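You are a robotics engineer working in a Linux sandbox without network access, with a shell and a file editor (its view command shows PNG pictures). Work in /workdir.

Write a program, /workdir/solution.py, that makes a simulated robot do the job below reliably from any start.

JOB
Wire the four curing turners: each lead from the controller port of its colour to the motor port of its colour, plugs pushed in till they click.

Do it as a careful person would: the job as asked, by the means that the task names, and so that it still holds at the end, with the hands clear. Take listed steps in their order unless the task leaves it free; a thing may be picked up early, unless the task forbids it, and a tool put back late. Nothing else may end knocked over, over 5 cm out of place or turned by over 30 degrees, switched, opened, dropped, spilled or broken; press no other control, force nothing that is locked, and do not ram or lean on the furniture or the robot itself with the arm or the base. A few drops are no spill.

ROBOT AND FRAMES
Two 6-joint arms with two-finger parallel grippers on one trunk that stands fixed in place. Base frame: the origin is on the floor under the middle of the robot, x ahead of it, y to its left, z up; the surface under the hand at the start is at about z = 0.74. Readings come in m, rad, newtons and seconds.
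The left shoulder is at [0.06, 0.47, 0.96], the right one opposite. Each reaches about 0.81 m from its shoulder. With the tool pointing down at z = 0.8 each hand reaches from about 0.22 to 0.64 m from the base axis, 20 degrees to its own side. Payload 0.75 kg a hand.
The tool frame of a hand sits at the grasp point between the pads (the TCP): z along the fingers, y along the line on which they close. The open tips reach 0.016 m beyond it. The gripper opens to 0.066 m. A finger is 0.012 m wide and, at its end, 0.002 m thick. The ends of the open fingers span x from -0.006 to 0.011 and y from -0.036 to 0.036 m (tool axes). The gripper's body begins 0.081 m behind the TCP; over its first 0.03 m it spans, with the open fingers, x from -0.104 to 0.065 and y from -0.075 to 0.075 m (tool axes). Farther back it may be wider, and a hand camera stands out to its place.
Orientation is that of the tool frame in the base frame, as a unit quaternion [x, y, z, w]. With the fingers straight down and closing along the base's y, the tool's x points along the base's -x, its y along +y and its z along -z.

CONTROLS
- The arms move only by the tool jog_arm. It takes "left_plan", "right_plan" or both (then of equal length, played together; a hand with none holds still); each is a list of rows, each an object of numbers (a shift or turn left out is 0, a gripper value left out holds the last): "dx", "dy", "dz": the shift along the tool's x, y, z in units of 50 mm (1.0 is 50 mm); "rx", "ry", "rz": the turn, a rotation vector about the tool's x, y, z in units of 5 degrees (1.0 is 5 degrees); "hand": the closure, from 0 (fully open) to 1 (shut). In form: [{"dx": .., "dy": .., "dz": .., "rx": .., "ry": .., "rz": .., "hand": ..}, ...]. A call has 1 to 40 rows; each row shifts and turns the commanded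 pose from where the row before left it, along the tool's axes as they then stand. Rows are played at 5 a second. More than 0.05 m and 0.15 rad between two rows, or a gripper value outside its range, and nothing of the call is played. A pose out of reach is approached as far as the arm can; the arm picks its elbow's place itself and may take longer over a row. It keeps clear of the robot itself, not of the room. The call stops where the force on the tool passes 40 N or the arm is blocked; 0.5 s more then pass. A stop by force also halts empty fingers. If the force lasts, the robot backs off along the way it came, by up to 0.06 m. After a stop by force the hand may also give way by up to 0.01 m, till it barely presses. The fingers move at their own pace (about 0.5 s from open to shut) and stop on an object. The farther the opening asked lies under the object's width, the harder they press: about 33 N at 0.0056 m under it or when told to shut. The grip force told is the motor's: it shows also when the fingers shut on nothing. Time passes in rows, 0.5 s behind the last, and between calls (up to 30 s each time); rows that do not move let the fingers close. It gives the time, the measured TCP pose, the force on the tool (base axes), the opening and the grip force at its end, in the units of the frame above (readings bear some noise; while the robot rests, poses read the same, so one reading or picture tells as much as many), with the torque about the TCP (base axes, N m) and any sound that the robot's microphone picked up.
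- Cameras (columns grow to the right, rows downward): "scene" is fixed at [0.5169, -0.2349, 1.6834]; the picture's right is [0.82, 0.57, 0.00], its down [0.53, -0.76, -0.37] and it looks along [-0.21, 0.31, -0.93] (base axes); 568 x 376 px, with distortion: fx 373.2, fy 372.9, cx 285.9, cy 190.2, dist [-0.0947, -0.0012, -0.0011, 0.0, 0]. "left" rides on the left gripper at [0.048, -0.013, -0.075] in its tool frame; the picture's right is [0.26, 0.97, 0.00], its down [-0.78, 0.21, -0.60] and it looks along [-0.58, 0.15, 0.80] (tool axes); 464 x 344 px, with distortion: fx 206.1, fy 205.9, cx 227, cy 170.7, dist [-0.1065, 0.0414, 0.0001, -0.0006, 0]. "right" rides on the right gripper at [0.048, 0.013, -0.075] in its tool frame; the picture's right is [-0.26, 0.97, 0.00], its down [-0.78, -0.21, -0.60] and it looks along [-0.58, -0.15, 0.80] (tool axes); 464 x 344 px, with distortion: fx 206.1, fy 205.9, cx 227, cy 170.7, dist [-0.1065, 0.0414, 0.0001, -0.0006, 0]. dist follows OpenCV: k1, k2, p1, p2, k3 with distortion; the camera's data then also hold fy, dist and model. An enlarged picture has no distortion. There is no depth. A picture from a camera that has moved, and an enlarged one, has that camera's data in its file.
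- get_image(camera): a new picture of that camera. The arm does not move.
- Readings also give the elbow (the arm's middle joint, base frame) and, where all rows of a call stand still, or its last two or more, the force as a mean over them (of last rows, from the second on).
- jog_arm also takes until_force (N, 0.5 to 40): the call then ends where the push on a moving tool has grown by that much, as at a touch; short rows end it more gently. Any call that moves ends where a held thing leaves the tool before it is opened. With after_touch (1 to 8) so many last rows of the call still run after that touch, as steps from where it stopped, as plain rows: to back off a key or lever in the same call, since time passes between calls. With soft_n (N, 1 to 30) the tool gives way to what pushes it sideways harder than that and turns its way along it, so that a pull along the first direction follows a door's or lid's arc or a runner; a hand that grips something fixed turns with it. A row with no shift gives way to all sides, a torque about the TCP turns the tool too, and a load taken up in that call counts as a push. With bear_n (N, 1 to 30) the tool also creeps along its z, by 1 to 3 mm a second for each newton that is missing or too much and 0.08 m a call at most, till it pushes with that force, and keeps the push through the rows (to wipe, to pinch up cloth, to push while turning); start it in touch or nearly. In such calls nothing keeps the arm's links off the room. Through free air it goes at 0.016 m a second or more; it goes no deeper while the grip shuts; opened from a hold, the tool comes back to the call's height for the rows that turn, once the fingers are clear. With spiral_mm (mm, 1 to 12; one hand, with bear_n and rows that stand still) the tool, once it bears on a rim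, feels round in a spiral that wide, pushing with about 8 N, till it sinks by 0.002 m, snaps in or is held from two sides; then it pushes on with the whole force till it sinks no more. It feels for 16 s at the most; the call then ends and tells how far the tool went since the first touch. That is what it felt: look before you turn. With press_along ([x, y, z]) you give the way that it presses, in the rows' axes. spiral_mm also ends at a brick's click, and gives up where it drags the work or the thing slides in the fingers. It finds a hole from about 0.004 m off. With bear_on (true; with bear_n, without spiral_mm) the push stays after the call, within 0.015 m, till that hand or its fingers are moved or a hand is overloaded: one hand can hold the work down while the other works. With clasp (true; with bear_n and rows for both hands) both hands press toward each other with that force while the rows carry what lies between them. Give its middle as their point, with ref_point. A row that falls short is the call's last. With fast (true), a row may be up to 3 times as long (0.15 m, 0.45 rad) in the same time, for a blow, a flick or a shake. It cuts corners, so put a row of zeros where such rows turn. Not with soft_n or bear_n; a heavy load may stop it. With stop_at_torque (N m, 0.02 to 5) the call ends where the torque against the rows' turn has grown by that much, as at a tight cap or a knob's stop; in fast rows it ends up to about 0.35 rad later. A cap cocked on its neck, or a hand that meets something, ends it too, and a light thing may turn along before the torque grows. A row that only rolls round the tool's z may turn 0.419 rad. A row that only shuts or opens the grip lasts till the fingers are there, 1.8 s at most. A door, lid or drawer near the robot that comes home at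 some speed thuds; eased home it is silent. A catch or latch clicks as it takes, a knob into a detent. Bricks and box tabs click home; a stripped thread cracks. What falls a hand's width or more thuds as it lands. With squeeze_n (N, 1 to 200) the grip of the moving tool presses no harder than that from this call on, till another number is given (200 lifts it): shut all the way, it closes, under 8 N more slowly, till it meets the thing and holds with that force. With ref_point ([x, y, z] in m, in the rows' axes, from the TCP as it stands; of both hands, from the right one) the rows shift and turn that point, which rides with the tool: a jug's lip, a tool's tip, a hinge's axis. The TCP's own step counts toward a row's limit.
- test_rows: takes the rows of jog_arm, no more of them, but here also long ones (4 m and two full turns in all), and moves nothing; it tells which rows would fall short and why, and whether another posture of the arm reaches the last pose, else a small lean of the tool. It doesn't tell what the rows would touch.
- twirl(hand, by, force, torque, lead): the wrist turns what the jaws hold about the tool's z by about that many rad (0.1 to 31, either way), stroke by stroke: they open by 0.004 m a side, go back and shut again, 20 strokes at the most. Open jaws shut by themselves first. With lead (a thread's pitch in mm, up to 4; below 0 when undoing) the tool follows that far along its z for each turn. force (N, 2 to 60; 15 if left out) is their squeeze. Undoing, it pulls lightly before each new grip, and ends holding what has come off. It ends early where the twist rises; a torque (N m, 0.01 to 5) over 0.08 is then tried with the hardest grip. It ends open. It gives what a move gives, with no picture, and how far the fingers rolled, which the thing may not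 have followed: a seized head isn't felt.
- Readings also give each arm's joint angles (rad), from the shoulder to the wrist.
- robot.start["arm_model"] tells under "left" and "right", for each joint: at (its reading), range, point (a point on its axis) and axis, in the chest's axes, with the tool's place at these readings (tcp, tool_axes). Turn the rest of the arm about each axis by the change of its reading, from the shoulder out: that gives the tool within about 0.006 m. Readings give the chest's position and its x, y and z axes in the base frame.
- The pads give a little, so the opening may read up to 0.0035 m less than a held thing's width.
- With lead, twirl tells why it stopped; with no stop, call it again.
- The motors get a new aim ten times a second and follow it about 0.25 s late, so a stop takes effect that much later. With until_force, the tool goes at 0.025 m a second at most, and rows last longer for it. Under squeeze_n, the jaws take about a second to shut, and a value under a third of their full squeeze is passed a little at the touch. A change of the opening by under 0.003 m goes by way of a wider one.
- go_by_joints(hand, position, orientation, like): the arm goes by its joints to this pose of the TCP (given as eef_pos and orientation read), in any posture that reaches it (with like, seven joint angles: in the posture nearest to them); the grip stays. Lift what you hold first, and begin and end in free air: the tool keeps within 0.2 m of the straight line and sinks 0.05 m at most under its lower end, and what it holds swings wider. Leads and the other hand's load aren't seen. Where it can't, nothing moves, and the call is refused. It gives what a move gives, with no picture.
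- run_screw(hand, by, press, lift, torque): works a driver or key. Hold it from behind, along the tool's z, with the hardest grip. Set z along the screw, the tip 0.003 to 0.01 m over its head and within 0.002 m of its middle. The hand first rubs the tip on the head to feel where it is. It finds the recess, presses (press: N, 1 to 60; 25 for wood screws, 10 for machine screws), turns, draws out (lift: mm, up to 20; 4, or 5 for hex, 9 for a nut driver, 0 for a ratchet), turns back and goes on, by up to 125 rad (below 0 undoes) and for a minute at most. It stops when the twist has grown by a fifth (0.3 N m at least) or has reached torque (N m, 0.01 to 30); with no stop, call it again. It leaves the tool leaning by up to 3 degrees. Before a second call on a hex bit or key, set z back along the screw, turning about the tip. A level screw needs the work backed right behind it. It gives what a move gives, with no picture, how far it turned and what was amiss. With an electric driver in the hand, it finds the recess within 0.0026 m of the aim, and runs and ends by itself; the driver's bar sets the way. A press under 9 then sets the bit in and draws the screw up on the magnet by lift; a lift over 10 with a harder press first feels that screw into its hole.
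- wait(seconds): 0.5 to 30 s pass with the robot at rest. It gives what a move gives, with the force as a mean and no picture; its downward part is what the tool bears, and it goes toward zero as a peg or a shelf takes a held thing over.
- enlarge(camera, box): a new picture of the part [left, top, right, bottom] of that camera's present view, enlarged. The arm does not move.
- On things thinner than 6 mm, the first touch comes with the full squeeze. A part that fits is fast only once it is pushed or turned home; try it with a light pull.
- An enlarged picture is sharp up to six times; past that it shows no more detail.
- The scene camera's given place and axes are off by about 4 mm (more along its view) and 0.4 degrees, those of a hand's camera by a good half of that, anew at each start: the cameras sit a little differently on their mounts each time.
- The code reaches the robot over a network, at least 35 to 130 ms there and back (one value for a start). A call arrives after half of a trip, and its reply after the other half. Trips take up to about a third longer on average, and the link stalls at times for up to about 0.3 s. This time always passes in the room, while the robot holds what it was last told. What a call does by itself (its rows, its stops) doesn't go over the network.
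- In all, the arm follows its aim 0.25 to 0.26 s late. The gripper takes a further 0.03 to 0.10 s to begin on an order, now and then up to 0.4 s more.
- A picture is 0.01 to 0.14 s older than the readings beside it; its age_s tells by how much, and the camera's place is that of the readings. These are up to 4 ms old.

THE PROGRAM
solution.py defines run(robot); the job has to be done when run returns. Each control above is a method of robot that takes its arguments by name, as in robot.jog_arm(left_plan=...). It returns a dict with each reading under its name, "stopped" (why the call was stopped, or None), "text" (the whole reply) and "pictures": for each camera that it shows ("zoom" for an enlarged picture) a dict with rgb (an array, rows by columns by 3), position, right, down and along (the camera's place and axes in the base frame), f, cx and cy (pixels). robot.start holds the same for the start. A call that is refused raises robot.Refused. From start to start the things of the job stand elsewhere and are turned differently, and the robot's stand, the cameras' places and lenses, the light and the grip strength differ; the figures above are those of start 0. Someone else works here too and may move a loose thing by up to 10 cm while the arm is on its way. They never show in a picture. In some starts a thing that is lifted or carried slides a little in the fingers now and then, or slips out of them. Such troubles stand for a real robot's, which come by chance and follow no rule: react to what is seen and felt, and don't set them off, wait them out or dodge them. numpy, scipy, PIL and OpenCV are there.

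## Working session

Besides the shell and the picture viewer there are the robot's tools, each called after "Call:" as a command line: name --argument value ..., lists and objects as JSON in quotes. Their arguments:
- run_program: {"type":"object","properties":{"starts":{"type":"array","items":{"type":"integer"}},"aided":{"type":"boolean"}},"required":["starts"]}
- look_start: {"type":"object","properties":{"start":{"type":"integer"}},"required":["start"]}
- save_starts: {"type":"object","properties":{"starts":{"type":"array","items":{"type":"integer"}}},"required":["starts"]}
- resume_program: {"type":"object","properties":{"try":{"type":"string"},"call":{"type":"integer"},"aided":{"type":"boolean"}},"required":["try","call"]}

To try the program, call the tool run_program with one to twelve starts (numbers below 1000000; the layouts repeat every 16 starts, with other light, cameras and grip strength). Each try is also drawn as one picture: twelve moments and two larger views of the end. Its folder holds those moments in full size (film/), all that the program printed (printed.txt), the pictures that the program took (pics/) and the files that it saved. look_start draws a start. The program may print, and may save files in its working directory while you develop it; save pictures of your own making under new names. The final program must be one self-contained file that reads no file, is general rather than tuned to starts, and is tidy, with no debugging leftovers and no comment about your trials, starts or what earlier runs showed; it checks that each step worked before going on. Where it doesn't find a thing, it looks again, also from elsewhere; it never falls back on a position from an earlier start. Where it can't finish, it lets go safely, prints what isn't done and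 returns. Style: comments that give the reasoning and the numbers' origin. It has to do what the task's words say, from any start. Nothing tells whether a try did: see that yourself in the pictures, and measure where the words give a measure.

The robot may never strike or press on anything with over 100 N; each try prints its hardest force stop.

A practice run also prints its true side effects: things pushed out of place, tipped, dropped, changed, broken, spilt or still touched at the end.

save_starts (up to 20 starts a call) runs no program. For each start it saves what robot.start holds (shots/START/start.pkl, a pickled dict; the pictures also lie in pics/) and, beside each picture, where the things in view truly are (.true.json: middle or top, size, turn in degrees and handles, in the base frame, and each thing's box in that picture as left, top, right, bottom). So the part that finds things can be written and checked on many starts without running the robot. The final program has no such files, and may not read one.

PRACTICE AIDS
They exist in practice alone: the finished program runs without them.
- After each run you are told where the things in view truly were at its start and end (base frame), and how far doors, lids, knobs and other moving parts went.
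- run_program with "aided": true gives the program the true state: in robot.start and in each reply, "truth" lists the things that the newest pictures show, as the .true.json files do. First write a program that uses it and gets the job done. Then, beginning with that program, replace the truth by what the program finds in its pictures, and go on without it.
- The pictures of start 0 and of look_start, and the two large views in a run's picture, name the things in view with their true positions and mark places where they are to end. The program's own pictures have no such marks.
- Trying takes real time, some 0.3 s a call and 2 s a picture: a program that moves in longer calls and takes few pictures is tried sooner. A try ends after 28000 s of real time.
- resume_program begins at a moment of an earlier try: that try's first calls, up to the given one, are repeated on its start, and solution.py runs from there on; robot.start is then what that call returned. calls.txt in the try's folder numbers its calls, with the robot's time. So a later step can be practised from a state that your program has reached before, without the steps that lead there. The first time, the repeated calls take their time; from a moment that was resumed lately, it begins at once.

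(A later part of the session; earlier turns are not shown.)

View /workdir/runs/033_start20006/film.png

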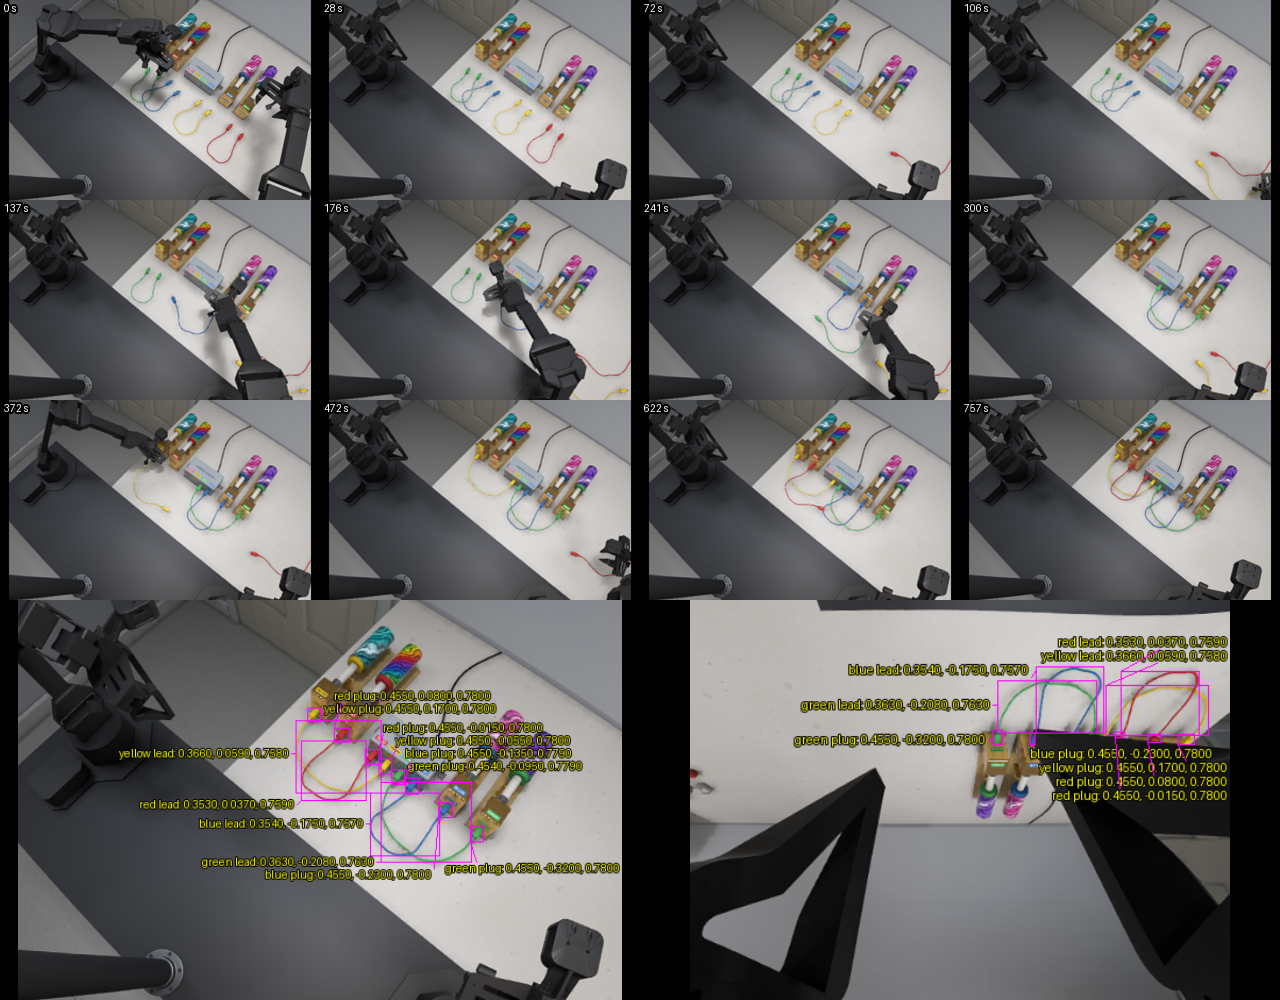

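```bash
cd /workdir; sed -n 420,900p solution.py
```

```text
# ---------------------------------------------------------------- plugs

def plug_parts():
    """Points on the plug's rounded body and on its boot; each part is convex."""
    angles = np.linspace(0, np.pi / 2, 5)
    corner = np.unique(np.round([[np.cos(a) * np.cos(e), np.sin(a) * np.cos(e), np.sin(e)]
                                 for a in angles for e in angles], 9), axis=0)
    corner = BODY / 2 + BODY_ROUNDING * (corner - 1)
    body = np.vstack([corner * [i, j, k] for i in (-1, 1) for j in (-1, 1) for k in (-1, 1)])
    boot = np.vstack([RIM * radius - [BODY[0] / 2 + back, 0, 0]
                      for radius, back in zip(BOOT_RADII, (0, BOOT_LENGTH))])
    return body, boot


PLUG_PARTS = plug_parts()


def tipped(pose, pitch=0.0, roll=0.0):
    """A plug's pose with its nose tipped down, then rolled about the barrel."""
    return pose @ nudge([0, 0, 0, 0, pitch, 0]) @ nudge([0, 0, 0, roll, 0, 0])


def plug_outline(view, pose):
    """Points on the outline of a plug's coloured parts, in its frame, and their normals in the picture."""
    hulls = []
    for part in PLUG_PARTS:
        pixels = np.float32(view.project(carry(pose, part)))
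        order = cv2.convexHull(pixels, returnPoints=False)[:, 0]
        hulls.append((part[order], pixels[order]))
    all_points, all_normals = [], []
    for (points, pixels), (_, other), count in zip(hulls, hulls[::-1], (72, 28)):
        sides = np.roll(pixels, -1, 0) - pixels
        lengths = np.linalg.norm(sides, axis=1) + 1e-9
        ends = np.cumsum(lengths)
        places = (np.arange(count) + 0.5) * ends[-1] / count
        side = np.searchsorted(ends, places)
        share = (1 - (ends[side] - places) / lengths[side])[:, None]
        keep = np.array([cv2.pointPolygonTest(other, tuple(map(float, pixel)), True) < -0.3 * MM * view.scale(
            pose[:3, 3]) for pixel in pixels[side] + share * sides[side]])
        points = points[side] * (1 - share) + np.roll(points, -1, 0)[side] * share
        # The boot's far end runs into the cable and shows no edge.
        keep &= points[:, 0] > -BODY[0] / 2 - BOOT_LENGTH + 0.5 * MM
        all_points.append(points[keep])
        all_normals.append((sides[side, ::-1] * [1, -1] / lengths[side, None])[keep])
    return np.vstack(all_points), np.vstack(all_normals)


def match_plug(view, colour, guesses, search):
    """These poses, each shifted by up to 'search' metres to where its outline suits best; the best come first."""
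    matches = []
    for guess in guesses:
        scale = view.scale(guess[:3, 3])
        points, normals = plug_outline(view, guess)
        shift, score = best_shift(view.paint(colour), view.project(carry(guess, points)), normals,
                                  search * scale, max(1.0, 1.5 * MM * scale))
        matches.append((score, shifted(view, guess, shift)))
    return [pose for _, pose in sorted(matches, key=lambda match: -match[0])]


def fit_plug(view, colour, pose, prior, spread, hidden=None):
    """Fit a plug's outline but for the points that 'hidden' tells; returns the pose and the share found."""
    scale = view.scale(pose[:3, 3])
    others = view.other_paint(colour)

    def measure(pose, reach):
        points, normals = plug_outline(view, pose)
        pixels = view.project(carry(pose, points))
        # Another lead may lie over it, but not over most of it.
        keep = sample(others, (pixels - MM * scale * normals)[None])[0] < 0.5
        keep |= keep.mean() < 0.6
        if hidden:
            keep &= ~hidden(carry(pose, points))
        offset, weight = find_edges(view, view.paint(colour), pixels, normals, reach,
                                    np.clip(0.8 * MM * scale, 1, 2.5))
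        return points[keep], normals[keep], (pixels + offset[:, None] * normals)[keep], weight[keep]

    reaches = [max(1.5, size * MM * scale) for size in (3, 2, 1.2, 0.7, 0.5)]
    return fit_pose(view, measure, pose, prior, spread, reaches)


# ---------------------------------------------------------------- arms

# From the arm's model: the left shoulder, the wrist's centre and the length of upper arm and forearm.
SHOULDER = np.array([0.06, 0.47, 0.96])
WRIST_BEHIND_TCP = 0.2
LIMB = 0.303
# The arm is straight at 0.605 m from shoulder to wrist, and steers the worse the nearer it comes to that.
EASY_STRETCH, FULL_STRETCH = 0.55, 0.585
OPEN_WIDTH = 0.066
# N m per rad, alike for all joints: the torque read against how far each joint trails its order.
JOINT_STIFFNESS = 80


def plan_rows(start, goals, stride):
    """Rows that lead in straight lines from one pose through the others; a row may turn by 0.15 rad at the most."""
    rows = []
    for goal in goals:
        way = between(start, goal)
        count = int(max(1, np.ceil(np.linalg.norm(way[:3]) / stride), np.ceil(np.linalg.norm(way[3:]) / 0.13)))
        for i in range(count):
            shift = Rotation.from_rotvec(way[3:] * i / count).inv().apply(way[:3] / count)
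            values = np.r_[shift / 0.05, way[3:] / count / (5 * DEG)]
            rows.append(dict(zip(('dx', 'dy', 'dz', 'rx', 'ry', 'rz'), map(float, values))))
        start = goal
    return rows


def joint_twists(side, tool):
    """How the tool shifts and turns with each of the six joints, the elbow being up."""
    shoulder, tcp, fingers = SHOULDER * [1, side, 1], tool[:3, 3], tool[:3, 2]
    wrist = tcp - WRIST_BEHIND_TCP * fingers
    line = wrist - shoulder
    pitch = unit(np.cross([0, 0, 1], line))
    elbow = shoulder + line / 2 + np.sqrt(max(LIMB ** 2 - line @ line / 4, 0)) * unit(np.cross(line, pitch))
    forearm = unit(wrist - elbow)
    axes = np.array([[0, 0, 1], pitch, pitch, forearm, unit(np.cross(fingers, forearm)), fingers])
    return np.vstack([np.cross(axes, tcp - np.array([shoulder, shoulder, elbow, wrist, wrist, wrist])).T, axes.T])


def twisted(pose, twist):
    """The pose shifted and turned about its own origin, in the base's axes."""
    return frame(pose[:3, 3] + twist[:3], nudge(twist)[:3, :3] @ pose[:3, :3])


class Arm:
    """One arm with its camera. Poses are as believed: the readings with the joints' zero errors taken out."""

    def __init__(self, robot, name):
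        self.robot, self.name, self.side = robot, name, SIDE[name]
        self.zeros = np.zeros(6)
        # How far along the tool's y the pads' middle is seen to lie from the TCP.
        self.pad_offset = 0.0
        self.clicks = self.pops = 0
        self.note(robot.start)
        picture = robot.start['pictures'][name]
        self.mount = self.given_mount = np.linalg.inv(self.read) @ camera_pose(picture)
        self.gain = white_gain(picture['rgb'])
        self.lens = picture

    def note(self, reply):
        self.read = frame(reply[self.name + '_eef_pos'],
                          Rotation.from_quat(reply[self.name + '_orientation']).as_matrix())
        self.force = np.array(reply[self.name + '_force'])
        self.width = reply[self.name + '_grip_width']
        return self.listen(reply)

    def listen(self, reply):
        """A plug snaps as it goes home and pops as it is pulled out."""
        heard = ' '.join(line for line in reply['text'].splitlines() if line.startswith('heard'))
        self.clicks += heard.count('snap')
        self.pops += heard.count('pop')
        return reply

    @property
    def pose(self):
        return twisted(self.read, joint_twists(self.side, self.read) @ self.zeros)

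    def reading(self, pose):
        """What the arm reads when its tool is at this pose."""
        read = pose
        for _ in range(3):
            read = twisted(pose, -joint_twists(self.side, read) @ self.zeros)
        return read

    def wrist(self, tool):
        """Where the wrist would lie from the shoulder for this pose of the tool."""
        return tool[:3, 3] - WRIST_BEHIND_TCP * tool[:3, 2] - SHOULDER * [1, self.side, 1]

    def stretch(self, tool):
        return np.linalg.norm(self.wrist(tool))

    def within_reach(self, tool, pivot):
        """The pose, swung about a point toward the shoulder as far as it takes to reach it with ease."""
        line = pivot - SHOULDER * [1, self.side, 1]
        axis = unit(np.cross(line - self.wrist(tool), line))
        swing = frame(pivot) @ nudge([0, 0, 0, *axis * 2 * DEG]) @ frame(-pivot)
        while self.stretch(tool) > EASY_STRETCH and self.stretch(swing @ tool) < self.stretch(tool):
            tool = swing @ tool
        return tool

    def twist(self, tool):
        """The hand's heading from the line to the shoulder; the wrist rolls 175 degrees either way."""
        wrist = self.wrist(tool)
        return wrap(np.arctan2(-tool[1, 0], -tool[0, 0]) - np.arctan2(wrist[1], wrist[0]))

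    def rows(self, goals, stride):
        way = [self.pose]
        for goal in goals:
            turn = self.twist(way[-1]) - self.twist(goal)
            if abs(turn) > 120 * DEG:
                # The shortest turn might lead through the end of the wrist's range.
                way.append(level((way[-1] + goal)[:3, 3] / 2, turn / 2) @ frame(rotation=goal[:3, :3]))
            way.append(goal)
        return plan_rows(self.read, [self.reading(goal) for goal in way[1:]], stride)

    def jog(self, rows, **options):
        for first in range(0, len(rows), 40):
            reply = self.note(self.robot.jog_arm(**{self.name + '_plan': rows[first:first + 40]}, **options))
            if reply['stopped']:
                break
        return reply

    def move(self, *goals, width=None, stride=0.03, rest=1, **options):
        """Go through these poses; a last row at rest lets the arm catch up before a picture."""
        rows = self.rows(goals, stride) + [{'dx': 0.0} for _ in range(rest)]
        if width is not None:
            rows[0]['hand'] = 1 - width / OPEN_WIDTH
        return self.jog(rows, **options)

    def creep(self, goal, way, point=(0, 0, 0), rest=0):
        """A short step along a way that puts a point of the tool on its line to the goal.

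        A joint that has to turn round sticks for up to 1.5 degrees, so the step is made only of turns
        that go on in the joints' own directions; the tool's angle and its progress give way instead.
        """
        pose = self.pose
        here = carry(pose, point)
        twists = joint_twists(self.side, self.read)
        twists *= np.sign(np.linalg.solve(twists, [*way, 0, 0, 0]))
        weigh = np.eye(3) - 0.7 * np.outer(way, way)
        shifts = twists[:3] + np.cross(twists[3:].T, here - pose[:3, 3]).T
        miss = np.r_[weigh @ (carry(goal, point) - here), 0.03 * turn_of(goal @ np.linalg.inv(pose))]
        turns, _ = nnls(np.vstack([weigh @ shifts, 0.03 * twists[3:]]), miss)
        self.move(twisted(pose, twists @ turns), rest=rest)

    def press(self, way, force):
        """Press along a way, harder and harder up to a force, and ease off; tells whether it ended with a click.

        The stretched arm is ten times softer across its reach than along it, so a straight order would press
        askew and jam a barrel. Each joint is ordered ahead by what it gives under a force along the way.
        """
        start, clicks = self.read, self.clicks
        twists = joint_twists(self.side, start)
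        # Each row adds 2 N, and 0.7 mm for the plug's own travel.
        step = twists @ twists[:3].T @ way * 2 / JOINT_STIFFNESS + np.r_[0.7 * MM * way, 0, 0, 0]
        step = np.linalg.inv(start) @ twisted(start, step)
        aims = [start @ np.linalg.matrix_power(step, count) for count in range(force // 2 + 1)]
        for first, last in pairwise((0, *range(6, len(aims), 2))):
            stopped = self.jog(plan_rows(aims[first], aims[first + 1:last + 1], 0.04) + [{'dx': 0.0}])['stopped']
            if stopped or self.clicks > clicks:
                break
        # A stop takes the push back by itself.
        if not stopped:
            went = frame(0.6 * way * (way @ (self.read - start)[:3, 3]))
            self.jog(plan_rows(aims[last], [went @ aim for aim in aims[last - 2::-2]], 0.04))
        return self.clicks > clicks

    def grip(self, width):
        return self.jog([{'hand': 1 - width / OPEN_WIDTH}])

    def shifted(self, shift):
        return frame(shift) @ self.pose

    def look(self, box):
        """An enlarged view of a box in the picture of the hand's camera."""
        reply = self.listen(self.robot.enlarge(camera=self.name, box=[int(v) for v in box]))
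        view = View(reply['pictures']['zoom'], self.gain)
        self.read = view.pose @ np.linalg.inv(self.given_mount)
        view.pose = self.pose @ self.mount
        return view

    def look_at(self, points, margin):
        """An enlarged view of these points with a margin in metres."""
        local = carry(np.linalg.inv(self.pose @ self.mount), np.atleast_2d(points))
        return self.look(box_around(self.lens, local, margin))


def box_around(lens, local, margin):
    """The box in a camera's picture around points given in its frame."""
    depth = np.maximum(local[:, 2:], 0.03)
    flat = local[:, :2] / depth
    square = np.minimum(np.sum(flat ** 2, axis=1, keepdims=True), 2)
    flat = flat * (1 + lens['dist'][0] * square + lens['dist'][1] * square ** 2)
    pixels = [lens['cx'], lens['cy']] + lens['f'] * flat
    size = np.array(lens['rgb'].shape[1::-1])
    low = np.clip((pixels - lens['f'] * margin / depth).min(0), 0, size - 40)
    high = np.clip((pixels + lens['f'] * margin / depth).max(0), low + 40, size)
    return np.r_[low, high]


def move_both(arms, goals):
    """Both hands go to their goals at once, opening on the way."""
    plans = {name: arms[name].rows([goal], 0.04) for name, goal in goals.items()}
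    length = min(40, max(map(len, plans.values())) + 2)
    robot = next(iter(arms.values())).robot
    plans = {name + '_plan': (rows + [{'dx': 0.0}] * length)[:length] for name, rows in plans.items()}
    reply = robot.jog_arm(**{key: [dict(rows[0], hand=0.0)] + rows[1:] for key, rows in plans.items()})
    for arm in arms.values():
        arm.note(reply)


# ---------------------------------------------------------------- survey

Sighting = namedtuple('Sighting', 'arm read name rays')


def calibrate(arms, sightings):
    """Solve for the ports' poses, the joints' zero errors and the cameras' seats together.

    A sighting holds the rays, in the camera's axes, to a label's corners and its hole. The ports stand
    upright at one height and nearly in one row, which shows how each camera truly leans.
    """
    names = sorted({s.name for s in sightings})
    hands = list(arms.values())
    twists = [joint_twists(s.arm.side, s.read) for s in sightings]

    def unpack(x):
        row, own, errors = np.split(x, [2, 2 + 3 * len(names)])
        own = own.reshape(-1, 3)
        line = level([row[0], 0, PORT_Z], row[1])
        return {name: line @ level([p[0], p[1], 0], p[2]) for name, p in zip(names, own)}, own, errors.reshape(2, 12)

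    def misses(x):
        """By how many millimetres each ray passes its mark."""
        poses, _, errors = unpack(x)
        mounts = [arm.given_mount @ nudge(error[6:]) for arm, error in zip(hands, errors)]
        for s, twist in zip(sightings, twists):
            hand = hands.index(s.arm)
            camera = twisted(s.read, twist @ errors[hand, :6]) @ mounts[hand]
            local = (carry(poses[s.name], PORT_MARKS) - camera[:3, 3]) @ camera[:3, :3]
            yield (local[:, :2] - s.rays * local[:, 2:]).ravel() / MM

    def misfit(x, trust):
        _, own, errors = unpack(x)
        # The readings are said to be some millimetres off at the fingertips, so the joints' errors partly cancel there.
        tips = [(twist @ errors[hands.index(s.arm), :6])[:3] / (8 * MM) for s, twist in zip(sightings, twists)]
        # The other spreads are the described ones: 2 to 6 degrees at the hand, 2.5 mm and 0.25 degrees at its camera.
        return np.concatenate([t * miss for t, miss in zip(trust, misses(x))] + [
            own[:, 0] / (1 * MM), own[:, 2] / (0.5 * DEG), np.ravel(tips) * np.sqrt(2 / len(tips)),
            (errors / np.repeat([1.2 * DEG, 3.5 * DEG, 2.5 * MM, 0.25 * DEG], 3)).ravel()])

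    def rough(s):
        camera = s.read @ s.arm.given_mount
        ray = camera[:3, :3] @ [*s.rays[4], 1]
        return camera[:3, 3] + ray * (PORT_Z - camera[2, 3]) / ray[2]

    places = [np.median([rough(s) for s in sightings if s.name == name], axis=0) for name in names]
    x = np.r_[np.median(places, axis=0)[0], 0, np.ravel([[0, place[1], 0] for place in places]), np.zeros(24)]
    trust = np.full(len(sightings), 0.2)
    # Tighten step by step, and let sightings that disagree with the rest count less and less.
    for slack in (6, 2, 1, 0.6, 0.6):
        x = least_squares(misfit, x, args=(trust,), x_scale='jac', max_nfev=5).x
        off = np.array([np.sqrt(np.mean(miss ** 2)) for miss in misses(x)])
        trust = 1 / slack / (1 + (off / slack) ** 2)
    poses, _, errors = unpack(x)
    for arm, error in zip(hands, errors):
        arm.zeros, arm.mount = error[:6], arm.given_mount @ nudge(error[6:])
    return {s.name: poses[s.name] for s, miss in zip(sightings, off) if miss < 1.5}


def facing_down(arm, position, lean, roll=0.0):
    """A pose for looking; the camera sits rolled by 15 degrees, and turning against that levels its picture."""
    return tool_pose(position, 0, lean, roll) @ nudge([0, 0, 0, 0, 0, 15 * DEG * arm.side])


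def parking(arm):
    """High and near the robot, out of the other arm's way."""
    return facing_down(arm, [0.29, 0.2 * arm.side, 1.10], 15 * DEG)


def survey_ports(arms):
    """Find the eight ports and calibrate the arms on them."""
    sightings, ports = [], {}
    # Each round looks from other places: (x, how far to the arm's own side, z, lean).
    rounds = [[(0.37, 0.02, 0.92, 45), (0.39, 0.22, 0.94, 35)],
              [(0.40, 0.10, 0.88, 45), (0.40, 0.30, 0.88, 45)],
              [(0.33, -0.04, 0.93, 50), (0.35, 0.15, 0.95, 38)]]
    for stops in rounds:
        for arm in arms.values():
            for x, y, z, lean in stops:
                arm.move(facing_down(arm, [x, y * arm.side, z], lean * DEG), stride=0.04, rest=2)
                # Three overlapping boxes cover the part of the picture that the fingers leave free.
                for left in (20, 147, 274):
                    view = arm.look([left, 5, left + 170, 132])
                    for name, pose in find_ports(view).items():
                        rays = (view.project(carry(pose, PORT_MARKS)) - view.centre) / view.f
                        sightings.append(Sighting(arm, arm.read, name, rays))
            arm.move(parking(arm), stride=0.04, rest=0)
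        if all(len({s.name for s in sightings if s.arm is arm}) >= 3 for arm in arms.values()):
            ports = calibrate(arms, sightings)
            if len(ports) == 2 * len(COLOURS):
                break
    return ports


# ---------------------------------------------------------------- the rig and the table

# The chart's cells are 1 mm; it spans the table before the ports and to the right of the rig.
CHART_CORNER, CHART_CELLS = np.array([0.17, -0.85]), (530, 1350)
CABLE_RADIUS = 2.25 * MM
CABLE_LENGTH = 0.32
REAR = BODY[0] / 2 + BOOT_LENGTH
# 'share' is how much of its outline was seen; 0 stands for a plug supposed where its cable goes out of sight.
Plug = namedtuple('Plug', 'colour pose share view', defaults=[None])


class Rig:
    """The row of ports and which of them hold a plug. Its frame has x into the faces and y to the left."""

    def __init__(self, ports):
        self.ports, self.filled = ports, set()
        self.row = level(np.mean([port[:3, 3] for port in ports.values()], axis=0),
                         np.mean([heading_of(port) for port in ports.values()]))
        # A motor's foot reaches 45 mm beyond its port.
        self.right_end = min(map(self.across, ports.values())) - 0.045

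    def local(self, points):
        return (points - self.row[:3, 3]) @ self.row[:3, :3]

    def across(self, pose):
        return self.local(pose[:3, 3])[1]

    def spot(self, depth, across, heading=0.0):
        """A plug's pose on the table, this far before the faces and to the left of the rig's middle."""
        return self.row @ level([-depth, across, LYING_Z - self.row[2, 3]], heading)

    def clearance(self, points):
        """How far these points lie before the rig or to its right."""
        local = self.local(points)
        return np.maximum(-local[..., 0], self.right_end - local[..., 1])

    def seat(self, name):
        """A plug's pose when it is home in this port."""
        return self.ports[name] @ frame([-BODY[0] / 2, 0, 0])

    def seats(self, colour):
        return [self.seat(name) for name in self.filled if name[0] == colour]

    def free_ports(self, colour):
        """From right to left."""
        names = [name for name in self.ports if name[0] == colour and name not in self.filled]
        return sorted(names, key=lambda name: self.across(self.ports[name]))


def cells(points):
    """Chart places, as (column, row), of points in the base frame."""
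    return ((np.asarray(points)[..., :2] - CHART_CORNER) / MM)[..., ::-1]


def patch(pose, xs, ys):
    """A level grid of points in this frame, 1 mm apart, over these ranges of its x and y."""
    x, y = np.meshgrid(np.arange(*xs, MM), np.arange(*ys, MM), indexing='ij')
    return carry(pose, np.stack([x, y, 0 * x], -1))


def stamp(image, project, pose, value, margin):
    """Fill a plug's shape in an image, with a margin in pixels."""
    for part in PLUG_PARTS:
        hull = np.int32(np.rint(cv2.convexHull(np.float32(project(carry(pose, part))))))
        cv2.fillConvexPoly(image, hull, value)
        cv2.polylines(image, [hull], True, value, int(2 * margin) + 1)


def flat(pose, height=None):
    """The pose with its tilt taken out."""
    return level([*pose[:2, 3], pose[2, 3] if height is None else height], heading_of(pose))


def lying_plug(view, colour, place):
    """The plug that best explains a thick patch of colour at this place on the table."""
    guesses = match_plug(view, colour, [level(place, h) for h in np.arange(-180, 180, 15) * DEG], 12 * MM)
    # Only the boot tells its front from its back, so the best guess that points the other way is tried too.
    ways = [guesses[0], next(guess for guess in guesses if guess[:3, 0] @ guesses[0][:3, 0] < -0.9)]
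    best = Plug(colour, guesses[0], 0.0)
    # It lies flat, or else across a cable, or on an edge because its own cable is twisted.
    for roll, guess in product([None, 0, 30 * DEG, -30 * DEG], ways):
        if best.share > 0.88 or (roll is not None and best.share < 0.25):
            break
        prior = frame(view.on_plane(view.project(guess[:3, 3]), LYING_Z + 4 * MM * (roll is not None)), guess[:3, :3])
        if roll is None:
            # The arm's height is known to some millimetres only.
            pose, share = fit_plug(view, colour, prior, prior, [0.01, 0.01, 0.003, 3 * DEG, 4 * DEG, 15 * DEG])
        else:
            prior = tipped(prior, roll=roll)
            pose, share = fit_plug(view, colour, prior, prior, [0.01, 0.01, 0.006, 15 * DEG, 12 * DEG, 15 * DEG])
            share -= 0.08
        if share > best.share:
            best = Plug(colour, pose, share)
    return best
```

```bash
cd /workdir; sed -n 900,1380p solution.py
```

```text
class Chart:
    """The table from above: the loose plugs, where cables and thick things lie, and where wired cables may hang."""

    def __init__(self, views, rig):
        self.rig, self.plugs, self.overhead = rig, [], np.zeros(CHART_CELLS, np.float32)
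        self.cables, self.lumps = ({colour: np.zeros(CHART_CELLS, np.float32) for colour in COLOURS} for _ in range(2))
        for view in views:
            self.add(view)
        for plug in self.plugs:
            # What another view shows of a known plug, some millimetres off, is not a second thing.
            stamp(self.lumps[plug.colour], cells, plug.pose, 0, 12)
        self.solid = np.max(list(self.lumps.values()), axis=0)
        for plug in self.plugs:
            stamp(self.solid, cells, plug.pose, 1, 0)
        self.any_cable = np.max(list(self.cables.values()), axis=0)

    def add(self, view):
        """Lay a view onto the chart, and look for a plug in each thick patch of colour."""
        corners = cells(view.on_plane(view.size * np.array([[0, 0], [0, 1], [1, 0], [1, 1]]), TABLE_Z))
        low = np.clip(corners.min(0)[::-1], 0, np.array(CHART_CELLS) - 20).astype(int)
        high = np.clip(corners.max(0)[::-1], low + 20, CHART_CELLS).astype(int)
        window = np.s_[low[0]:high[0], low[1]:high[1]]
        grid = patch(frame([*CHART_CORNER, LYING_Z]), *np.column_stack([low, high - 0.5]) * MM)
        pixels, cable_pixels = (view.project(grid - [0, 0, sink]) for sink in (0, BODY[2] / 2 - CABLE_RADIUS))
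        clearance = self.rig.clearance(grid)
        seen = view.shows(pixels) & (clearance > 2 * MM)
        for colour in COLOURS:
            rest = view.paint(colour).copy()
            for seat in self.rig.seats(colour):
                if view.shows(view.project(seat[:3, 3]), -60):
                    stamp(rest, view.project, seat, 0, 5 * MM * view.scale(seat[:3, 3]))
            mask = np.uint8((sample(rest, pixels) > 0.5) & seen)
            if not self.rig.free_ports(colour):
                # For 0.16 m from the faces a wired cable hangs in the air, anywhere along its line of sight.
                self.overhead[window] = np.max([self.overhead[window]] + [
                    sample(rest, view.project(grid + [0, 0, z - LYING_Z])) * seen * (clearance < 0.16)
                    for z in np.linspace(TABLE_Z + 0.01, PORT_Z, 6)], axis=0)
            # A cable that lies over a plug is counted as part of it.
            covered = sample(view.other_paint(colour), pixels) > 0.1
            mask |= cv2.morphologyEx(mask, cv2.MORPH_CLOSE, np.ones((9, 9))) & covered
            thickness = cv2.distanceTransform(mask, cv2.DIST_L2, 5)
            # A body is 14.5 mm thick; two cables side by side make 9 mm.
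            for _ in range(6 if self.rig.free_ports(colour) else 0):
                cell = np.unravel_index(thickness.argmax(), thickness.shape)
                if thickness[cell] < 4.5:
                    break
                cv2.circle(thickness, (int(cell[1]), int(cell[0])), 12, 0, -1)
                plug = lying_plug(view, colour, grid[cell])
                # A knot of cable fits less than half of a plug's outline.
                if plug.share > 0.55 and self.rig.clearance(plug.pose[:3, 3]) > 4 * MM:
                    self.keep(plug._replace(view=view))
                    stamp(rest, view.project, plug.pose, 0, 1.5 * MM * view.scale(plug.pose[:3, 3]))
                    stamp(thickness, lambda points: cells(points) - low[::-1], plug.pose, 0, 2)
            lumps = cv2.morphologyEx(sample(rest, pixels) * seen, cv2.MORPH_OPEN, np.ones((10, 10)))
            for layer, found in ((self.cables[colour], sample(rest, cable_pixels) * seen), (self.lumps[colour], lumps)):
                layer[window] = np.maximum(layer[window], found)

    def keep(self, plug):
        """Two plugs in one view lie a width apart, and two views of one plug less than a length; the clearer counts."""
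        twins = [p for p in self.plugs if p.colour == plug.colour
                 and distance(p.pose, plug.pose) < BODY[1 if p.view is plug.view else 0]]
        if all(plug.share > twin.share for twin in twins):
            self.plugs = [p for p in self.plugs if not any(p is twin for twin in twins)] + [plug]

    def loose(self, colour):
        """A lead's plugs, one for each of its free ports at the most, from right to left."""
        wanted = len(self.rig.free_ports(colour))
        plugs = sorted((p for p in self.plugs if p.colour == colour), key=lambda p: -p.share)[:wanted]
        if len(plugs) < wanted:
            plugs += self.hidden_end(colour, self.rig.seats(colour) + [p.pose for p in plugs])
        return sorted(plugs, key=lambda p: self.rig.across(p.pose))

    def hidden_end(self, colour, known):
        """A list with the plug supposed at the cable's far end from the known plug, or an empty one."""
        own = cv2.dilate(np.uint8(self.cables[colour] > 0.3), np.ones((9, 9)))[::3, ::3]
        if not own.any():
            return []
        # It may run on behind another cable for some centimetres.
        track = own | cv2.dilate(own, np.ones((13, 13))) & (self.any_cable[::3, ::3] > 0.3)
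        start = cells(carry(known[0], [-REAR, 0, 0])) / 3 if known else np.median(np.argwhere(own), axis=0)[::-1]
        reached = cv2.circle(np.zeros_like(own), tuple(map(int, start)), 15, 1, -1) & own
        fronts = []
        while (front := cv2.dilate(reached, np.ones((3, 3))) & track & ~reached).any():
            reached |= front
            if (front & own).any():
                fronts.append(CHART_CORNER + np.argwhere(front & own) * 3 * MM)
        if len(fronts) < 10:
            return []
        # A front may have several branches; the one nearest to the end counts.
        gaps = [np.linalg.norm(front - fronts[-1][0], axis=1) for front in fronts]
        last, earlier = (fronts[i][gaps[i] < gaps[i].min() + 15 * MM].mean(0) for i in (-2, -8))
        pose = level([*last, LYING_Z], np.arctan2(*(last - earlier)[::-1])) @ frame([REAR, 0, 0])
        return [Plug(colour, pose, 0.0)]

    @staticmethod
    def area(layer, pose, xs, ys):
        """Square millimetres covered in two strips, at these distances on either side of a frame's x axis."""
        return sum(float(sample(layer, cells(patch(pose, xs, (low + MM / 2, high)))).sum())
                   for low, high in (ys, (-ys[1], -ys[0])))

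    def clutter(self, colour):
        """What a plug of this lead should not be laid on."""
        layers = [layer * (0.3 if other == colour else 1) for other, layer in self.cables.items()]
        return np.max(layers + [3 * self.solid, self.overhead], axis=0)

    def crossing(self, colour):
        """Where this lead's cable meets a wired one, or None."""
        places = np.argwhere((self.cables[colour] > 0.5) & (self.overhead > 0.5))
        return CHART_CORNER + places.mean(0) * MM if len(places) > 10 else None

    def follow(self, plug, length):
        """Frames along a plug's cable, 4 mm apart, each heading toward the plug."""
        pose, frames, lost = flat(plug.pose) @ frame([-REAR, 0, 0]), [], 0
        turns = np.array([0, 8, -8, 16, -16, 26, -26]) * DEG
        for _ in range(int(length / (4 * MM))):
            options = [pose @ level([0, 0, 0], turn) for turn in turns]
            cover = [self.area(self.cables[plug.colour], o, (-13 * MM, -3 * MM), (0, 2 * MM)) / 40 - 0.3 * abs(t)
                     for o, t in zip(options, turns)]
            # Another cable may hide it for some steps.
            lost = lost + 1 if max(cover) < 0.3 else 0
            if lost > 6:
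                break
            pose = options[int(np.argmax(cover))] @ frame([-4 * MM, 0, 0])
            frames.append((pose, not lost))
        return [(4 * MM * (i + 1), pose) for i, (pose, seen) in enumerate(frames) if seen]


# ---------------------------------------------------------------- taking hold

# Leaning, the hand keeps its body off the rig and its wrist nearer to the shoulder.
LEAN = 22 * DEG
# Plugs are carried 40 mm above the motors' tops, along a lane halfway between the faces and the table's edge.
RIG_TOP = 0.84
CARRY_Z = RIG_TOP + 0.04
LANE_DEPTH = 0.15
# The hand's cross-sections in the tool's frame, as (z, least x, greatest x, half the width), with the fingers
# 28 mm apart: the body, the rack the fingers run on, their middle and their tips.
HAND = np.array([[-0.11, -0.104, 0.065, 0.075], [-0.081, -0.03, 0.03, 0.075],
                 [-0.04, -0.015, 0.02, 0.04], [0.016, -0.006, 0.011, 0.016]])
HAND_CORNERS = np.array([[x, side * y, z] for z, *xs, y in HAND for x in xs for side in (-1, 1)]
                        + [[x, side * 0.035, -0.081] for x in (-0.104, 0.065) for side in (-1, 1)])
# 'spot' lies under the TCP, 'cable' is how far behind the plug its cable is pinched (0 for a hold on the body).
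# Costs are scaled so that 2 stands for one further move.
Grasp = namedtuple('Grasp', 'cost spot roll opening cable')


def on_table(spot, roll=0.0, opening=0.0, lean=LEAN):
    """The tool's pose over a spot with its lowest fingertip on the table."""
    tool = tool_pose([*spot[:2, 3], 0], heading_of(spot), lean, roll)
    tips = [[x, y, 0.016] for x in (-0.006, 0.011) for y in (-opening / 2, opening / 2)]
    tool[2, 3] = TABLE_Z - carry(tool, tips)[:, 2].min()
    # Rolled, the fingertips would come down to one side of the spot.
    return frame(-spot[:3, 1] * (0.014 * tool[:3, 2] @ spot[:3, 1])) @ tool


# How a plug is meant to sit in the hand, in the tool's frame.
USUAL_HOLD = np.linalg.inv(on_table(frame([-4 * MM, 0, 0]))) @ frame([0, 0, LYING_Z])


def pitch_in_hand(held):
    """How far the plug's nose is tipped down from the usual."""
    return -np.arcsin(held[:3, 0] @ USUAL_HOLD[:3, 2])


def fit_to_push(held):
    """Whether the pads have enough of the plug's body, and their tips will stay off the port's face."""
    fingertip, pad = carry(np.linalg.inv(held), [[-0.006, 0, 0.016], [0.002, 0, 0.01]])
    return (held[:3, 0] @ USUAL_HOLD[:3, 0] > np.cos(16 * DEG) and fingertip[0] < BODY[0] / 2 - 1.5 * MM
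            and pad[0] > -BODY[0] / 2 + 3 * MM and fingertip[2] < 2 * MM)


def knocks_plug(tool, rig):
    """Whether the hand, coming straight down to this pose, meets a plug that is home."""
    cores = [carry(rig.seat(name), [x, 0, -rise]) for name in rig.filled for x in (0.006, -0.006, -0.016)
             for rise in (0, 0.015, 0.03)]
    x, y, z = carry(np.linalg.inv(tool), np.reshape(cores, (-1, 3))).T
    least, greatest, half = (np.interp(z, HAND[:, 0], column) for column in HAND[:, 1:].T)
    # Half a plug's width and 4 mm for the arm's error.
    margin = 11.5 * MM
    return np.any((z < 0.016 + margin) & (x > least - margin) & (x < greatest + margin) & (np.abs(y) < half + margin))


def strain(arm, tool, rig):
    """The cost of a pose for this arm: nothing if it is easy, endless if it is out of reach or touches the rig."""
    stretch = arm.stretch(tool)
    if stretch > FULL_STRETCH or abs(arm.twist(tool)) > 155 * DEG:
        return np.inf
    corners = carry(tool, HAND_CORNERS)
    low = corners[corners[:, 2] < RIG_TOP + 5 * MM]
    # The robot's deck is about as high as the rig and ends at x = 0.15.
    if np.any((low[:, 0] < 0.17) | (rig.clearance(low) < 12 * MM)) or knocks_plug(tool, rig):
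        return np.inf
    return 0.5 * max(0, stretch - EASY_STRETCH) / (FULL_STRETCH - EASY_STRETCH)


def holds(plug, chart):
    """Places for the fingers round a plug or its cable, each with the cost of what lies in their way."""
    foreign = np.max([layer for colour, layer in chart.cables.items() if colour != plug.colour], axis=0)
    # The leaning fingers cover about 10 mm to either side of the TCP, and 6 mm outward from the pads.
    span = (-10 * MM, 10 * MM)

    def trapping(spot):
        """A wired cable that hangs between the fingers would be carried off with the plug."""
        return chart.area(chart.overhead, spot, (-20 * MM, 15 * MM), (0, 12 * MM)) / 40

    for along, opening in product((-4, 1, -9, 10, -16) if plug.share else (), (28 * MM, 22 * MM)):
        spot = flat(plug.pose) @ frame([along * MM, 0, 0])
        flanks = (9.5 * MM, opening / 2 + 6 * MM)
        cost = (chart.area(chart.solid, spot, span, flanks) / 8 + chart.area(foreign, spot, span, (0, 6 * MM)) / 10
                + chart.area(chart.any_cable, spot, span, flanks) / 250 + trapping(spot)
                + 0.04 * abs(along + 4) + 0.3 * (opening < 25 * MM))
        # Only a hold near the middle is fit for pushing; any other costs a further move.
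        yield Grasp(cost + 2 * (not -10 < along < 2), spot, 0.0, opening, 0.0)
    for cable, spot in chart.follow(plug, 0.14)[2::2]:
        opening = 16 * MM
        cost = (chart.area(chart.solid, spot, span, (0, opening / 2 + 6 * MM)) / 8 + trapping(spot)
                + chart.area(foreign, spot, span, (0, opening / 2 + 3 * MM)) / 15
                + chart.area(chart.cables[plug.colour], spot, span, (6 * MM, opening / 2 + 3 * MM)) / 30)
        # The farther from the plug, the less it is known where the plug will come to lie.
        yield Grasp(cost + 3.5 + 12 * cable, spot @ frame([-3 * MM, 0, 0]), 0.0, opening, cable)


def best_grasp(arm, plug, chart, misses):
    """This arm's cheapest grasp of a plug, or None; the places of earlier misses are shunned."""
    best = None
    for hold in holds(plug, chart):
        missed = sum(np.linalg.norm((miss - hold.spot)[:2, 3]) < 16 * MM for miss in misses)
        for turn, roll in product((0, np.pi), np.array([0, 12, -12]) * DEG):
            cost = hold.cost + 2 * missed + 0.6 * bool(roll) + bool(turn) * (0.5 if hold.cable else 2.5)
            if best and cost > best.cost:
                continue
            spot = hold.spot @ level([0, 0, 0], turn)
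            cost += strain(arm, on_table(spot, roll, hold.opening), chart.rig)
            if cost < (best.cost if best else np.inf):
                best = hold._replace(cost=cost, spot=spot, roll=roll)
    return best


def raised(pose, height):
    return frame([0, 0, height]) @ pose


def at_height(pose, z):
    return raised(pose, z - pose[2, 3])


def hover(arm, tool, point, width):
    """Go to where the camera has a point in clear view, with the hand turned as in this pose."""
    # From 0.1 m up the camera sees the 0.12 m of table ahead of the fingers.
    pose = frame([*point[:2], tool[2, 3] + 0.10] + 0.055 * unit(tool[:3, 0] * [1, 1, 0]), tool[:3, :3])
    way = [raised(pose, 0.04), pose] if arm.pose[2, 3] > pose[2, 3] + 0.04 else [pose]
    arm.move(*(arm.within_reach(pose, point) for pose in way), width=width, stride=0.04, rest=2)


def look_closely(arm, plug, grasp, rig, misses):
    """See a plug and its cable from near and choose the grasp anew; returns plug and grasp, or None."""
    for _ in range(2):
        behind = carry(plug.pose, [-0.012, 0, 0])
        hover(arm, on_table(grasp.spot, grasp.roll), (grasp.spot[:3, 3] + behind) / 2, grasp.opening)
        chart = Chart([arm.look_at([behind, carry(plug.pose, [-0.06, 0, 0]), grasp.spot[:3, 3]], 0.05)], rig)
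        near = [p for p in chart.plugs if p.colour == plug.colour and distance(p.pose, plug.pose) < 0.035]
        if near:
            plug = min(near, key=lambda p: distance(p.pose, plug.pose))
        elif not plug.share or any(distance(miss, grasp.spot) < 0.02 for miss in misses):
            plug = plug._replace(share=0.0)
        else:
            print(f'  the {plug.colour} plug is not where it was seen')
            return None
        planned, grasp = grasp, best_grasp(arm, plug, chart, misses)
        if grasp is None:
            print(f'  the {plug.colour} plug is out of reach')
            return None
        # A cable that hangs above the table seems to lie elsewhere, unless the camera looks along it.
        if distance(grasp.spot, planned.spot) < 0.03:
            break
    return plug, grasp


def come_down(arm, goal, height, width):
    """Stop this high over a goal. Friction leaves the first step some millimetres off, so the rest is asked again."""
    top = max(arm.pose[2, 3], goal[2, 3] + height + 0.04)
    arm.move(at_height(arm.pose, top), at_height(goal, top), raised(goal, height + 0.03), rest=0, width=width)
    arm.move(raised(goal, height + 0.012), rest=0)
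    for above in (0.004, 0.0):
        arm.creep(raised(goal, height + above), (0, 0, -1))
        if np.linalg.norm((arm.pose - goal)[:2, 3]) < 1.2 * MM:
            break


def feel_down(arm, goal, beyond):
    """Lower the tool till it touches; returns how far above the goal it stopped."""
    for _ in range(3):
        # A joint that turns round can pass for a touch, so a stop too high up is tried again.
        arm.move(arm.shifted([0, 0, goal[2, 3] - beyond - arm.pose[2, 3]]), stride=0.005, rest=0, until_force=6)
        if arm.pose[2, 3] - goal[2, 3] < 4 * MM:
            break
    return arm.pose[2, 3] - goal[2, 3]


def has_plug(arm):
    """The pads give, so a body reads 13.8 mm across its flats and up to 20 mm across its corners."""
    return 0.0115 < arm.width < 0.0205


def has_cable(arm):
    """A cable is 4.5 mm thick; fingers shut on nothing read 0."""
    return 0.001 < arm.width < 0.008


def close_on(arm, goal, opening):
    """Set the fingertips on the table and shut them; tells whether they got down."""
    come_down(arm, goal, 0.02, opening)
    above = feel_down(arm, goal, 8 * MM)
    if above > 8 * MM:
        print(f'  a finger stopped {above / MM:.0f} mm above the table')
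        return False
    arm.move(arm.shifted([0, 0, 1.5 * MM]), rest=0)
    arm.grip(0)
    return True


def let_go(arm, opening):
    arm.grip(opening)
    arm.move(arm.shifted([0, 0, 0.07]), rest=0)


def held_plug(view, arm, colour, held):
    """The plug's pose in the hand, without its roll about the barrel, or None if it is unclear."""
    tool, expected = np.linalg.inv(arm.pose), arm.pose @ held

    def hidden(points):
        """The finger on the camera's side hides that flank, but for its rear."""
        flank = -arm.side * (carry(tool, points)[:, 1] - held[1, 3]) > arm.width / 2 - 2.5 * MM
        return flank & (carry(np.linalg.inv(expected), points)[:, 0] > -12 * MM)

    # A plug that stood on an edge is held across its corners, and the opening tells how far it is rolled.
    roll = np.interp(arm.width, [0.0145, 0.0175, 0.0195], np.array([0, 18, 40]) * DEG)
    guesses = [tipped(expected, pitch, way) for pitch in np.arange(-36, 37, 6) * DEG for way in {roll, -roll}]
    # The pads fix its heading; it can slide between them and tip.
    spread = [0.004] * 3 + [DEG + roll / 3, 6 * DEG, DEG]
    fits = [fit_plug(view, colour, guess, frame(expected[:3, 3], guess[:3, :3]), spread, hidden)
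            for guess in match_plug(view, colour, guesses, 7 * MM)[:3]]
    plug, share = max(fits, key=lambda fit: fit[1])
    if share < 0.55:
        return None
    plug = tool @ plug
    if share > 0.7:
        arm.pad_offset += 0.3 * (plug[1, 3] - arm.pad_offset)
    up = unit(np.cross(plug[:3, 0], held[:3, 1]))
    return frame(plug[:3, 3], np.column_stack([plug[:3, 0], np.cross(up, plug[:3, 0]), up]))


def grasp_pose(arm, plug, grasp, lean=LEAN):
    """The tool's pose for a grasp. The plug's own height tells where the table lies in this arm's readings here."""
    rise = np.clip(plug.pose[2, 3] - LYING_Z, -3 * MM, 2 * MM)
    return raised(on_table(grasp.spot, grasp.roll, grasp.opening, lean), rise) @ frame([0, -arm.pad_offset, 0])


def pick(arm, plug, grasp, rig):
    """Take a plug up by its body; returns its pose in the hand, or None with the hand empty and above it."""
    held, lean = None, LEAN
    for last in (False, True):
        if not close_on(arm, grasp_pose(arm, plug, grasp, lean), grasp.opening):
            break
        held = np.linalg.inv(on_table(grasp.spot, lean=lean)) @ flat(plug.pose, LYING_Z)
        held = tipped(frame([0, arm.pad_offset, 0]) @ held, LEAN - lean)
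        seen = held_plug(arm.look_at(carry(arm.pose, held[:3, 3]), 0.035), arm, plug.colour, held)
        # Too wide a hold that doesn't show a rolled plug has caught a cable beside it.
        if not has_plug(arm) or (arm.width > 0.0155 and seen is None):
            print(f'  the fingers closed to {arm.width / MM:.1f} mm, not on the {plug.colour} plug')
            break
        held = held if seen is None else seen
        # A twisted cable can hold the plug's nose in the air; the hand then leans to match and grips anew.
        lean -= np.clip(pitch_in_hand(held), -20 * DEG, 20 * DEG) * (held[:3, 0] @ USUAL_HOLD[:3, 0] > 0)
        if last or abs(lean - LEAN) < 10 * DEG or strain(arm, grasp_pose(arm, plug, grasp, lean), rig) == np.inf:
            # A plug near the faces is drawn out from under the seated ones before it goes up.
            room = rig.clearance(carry(plug.pose, [[TIP, 0, 0], [-REAR, 0, 0]])).min()
            back = rig.row[:3, 0] * min(0, room - 0.05)
            arm.move(arm.shifted(back + [0, 0, 0.006]), at_height(arm.shifted(back), CARRY_Z), rest=0)
            return held
        arm.grip(grasp.opening)
    let_go(arm, grasp.opening)
    return None


def draw_out(arm, plug, grasp, chart):
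    """Pinch a cable and draw it over the table till its plug lies in the open."""
    rig, tool = chart.rig, grasp_pose(arm, plug, grasp)
    clutter, away = chart.clutter(plug.colour), unit((grasp.spot - plug.pose)[:3, 3] * [1, 1, 0])

    def cost(shift):
        hand, spot = frame(shift) @ tool, frame(shift) @ flat(plug.pose)
        # The hand needs 0.09 m before the faces and 0.14 m before the deck; the table ends just left of the rig.
        room = min(rig.clearance(spot[:3, 3]) - 0.09, spot[0, 3] - 0.29, 0.26 - rig.across(spot), 0)
        # A seated partner must not be pulled at; it comes out at 8 N.
        tether = CABLE_LENGTH - 0.04 - grasp.cable
        taut = sum(max(0, distance(hand, seat) - tether) for seat in rig.seats(plug.colour))
        return (strain(arm, hand, rig) - 30 * room + 100 * taut + 1.5 * (1 - unit(shift) @ away)
                + chart.area(clutter, spot, (-0.03, 0.03), (0, 0.022)) / 200)

    shift = min((length * level([0, 0, 0], heading)[:3, 0] for length in (0.05, 0.08, 0.11)
                 for heading in np.arange(0, 360, 20) * DEG), key=cost)
    if cost(shift) < np.inf and close_on(arm, tool, grasp.opening) and has_cable(arm):
        arm.move(arm.shifted([0, 0, 0.02]), arm.shifted(shift + [0, 0, 0.02]), arm.shifted(shift + [0, 0, 0.008]),
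                 stride=0.012, rest=0)
    else:
        print(f'  no hold on the {plug.colour} cable')
    let_go(arm, grasp.opening)


def travel(arm, rig, goal):
    """Carry the held plug to above a goal. Sideways it goes along a lane, so the trailing plug keeps off the rig."""
    start, goal = at_height(arm.pose, CARRY_Z), at_height(goal, CARRY_Z)
    (start_x, start_y, _), (goal_x, goal_y, _) = rig.local(start[:3, 3]), rig.local(goal[:3, 3])
    way = [start, goal]
    if abs(goal_y - start_y) > 0.08:
        corners = ((start_x, 0.75 * start_y + 0.25 * goal_y), (goal_x, goal_y))
        way[1:1] = [at_height(frame(rig.spot(max(-x, LANE_DEPTH), y)[:3, 3], pose[:3, :3]), CARRY_Z)
                    for (x, y), pose in zip(corners, way)]
    arm.move(*way, stride=0.02, rest=0)


def lift_clear(arm, crossing, landing, goal):
    """Lift the held lead out of a crossing till it hangs free, and come down so that its other plug lands on a spot."""
    def aloft(point, z):
        pose = frame([*point[:2], z], goal[:3, :3])
        return arm.within_reach(pose, pose[:3, 3])

    # The stiff cable holds the other plug 0.05 m behind the hand and 0.36 m below it.
    over = landing[:3, 3] - 0.05 * unit(goal[:3, 0] * [1, 1, 0])
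    touch = TABLE_Z + 0.36
    arm.move(aloft(crossing, touch + 0.11), aloft(over, touch + 0.08), aloft(over, touch),
             aloft((over + goal[:3, 3]) / 2, touch - 0.08), at_height(goal, CARRY_Z), stride=0.02, rest=0)


def laying(spot, held):
    """The tool's pose that lays the held plug on a spot; the hand follows its tilt only in part."""
    pitch = pitch_in_hand(held)
    return spot @ np.linalg.inv(tipped(held, np.clip(pitch, -15 * DEG, 15 * DEG) - pitch))


def put_down(arm, rig, held, spot):
    """Carry the held plug to a spot, lower it till it touches, and let go."""
    goal = laying(spot, held)
    travel(arm, rig, goal)
    if has_plug(arm):
        arm.move(raised(goal, 0.025), stride=0.02, rest=0)
        arm.move(raised(goal, 0.015), rest=0)
        feel_down(arm, goal, 6 * MM)
    else:
        print('  it slipped out of the fingers')
    let_go(arm, 0.028)


# ---------------------------------------------------------------- plugging in

# By the arm's force and pose readings, a plug meets its catch 5 mm from home and passes it at 14 N.
# One that is caught stands out by 3 mm at the most.
CLICK_FORCE = 14
CAUGHT = 3.5 * MM


def facing(port, held, gap, roll):
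    """The tool's pose that puts the held plug's tip this far before a port."""
    return port @ nudge([-TIP - gap, 0, 0, roll, 0, 0]) @ np.linalg.inv(held)


def roll_for(arm, port, held):
    """The least roll about the round barrel that brings a port within easy reach, and the stretch then."""
    for roll in np.arange(0, 25, 3) * DEG * -arm.side:
        stretch = arm.stretch(facing(port, held, -BARREL_LENGTH, roll))
        if stretch < EASY_STRETCH:
            break
    return roll, stretch


def can_push(arm, port, held):
    return fit_to_push(held) and roll_for(arm, port, held)[1] < FULL_STRETCH
```

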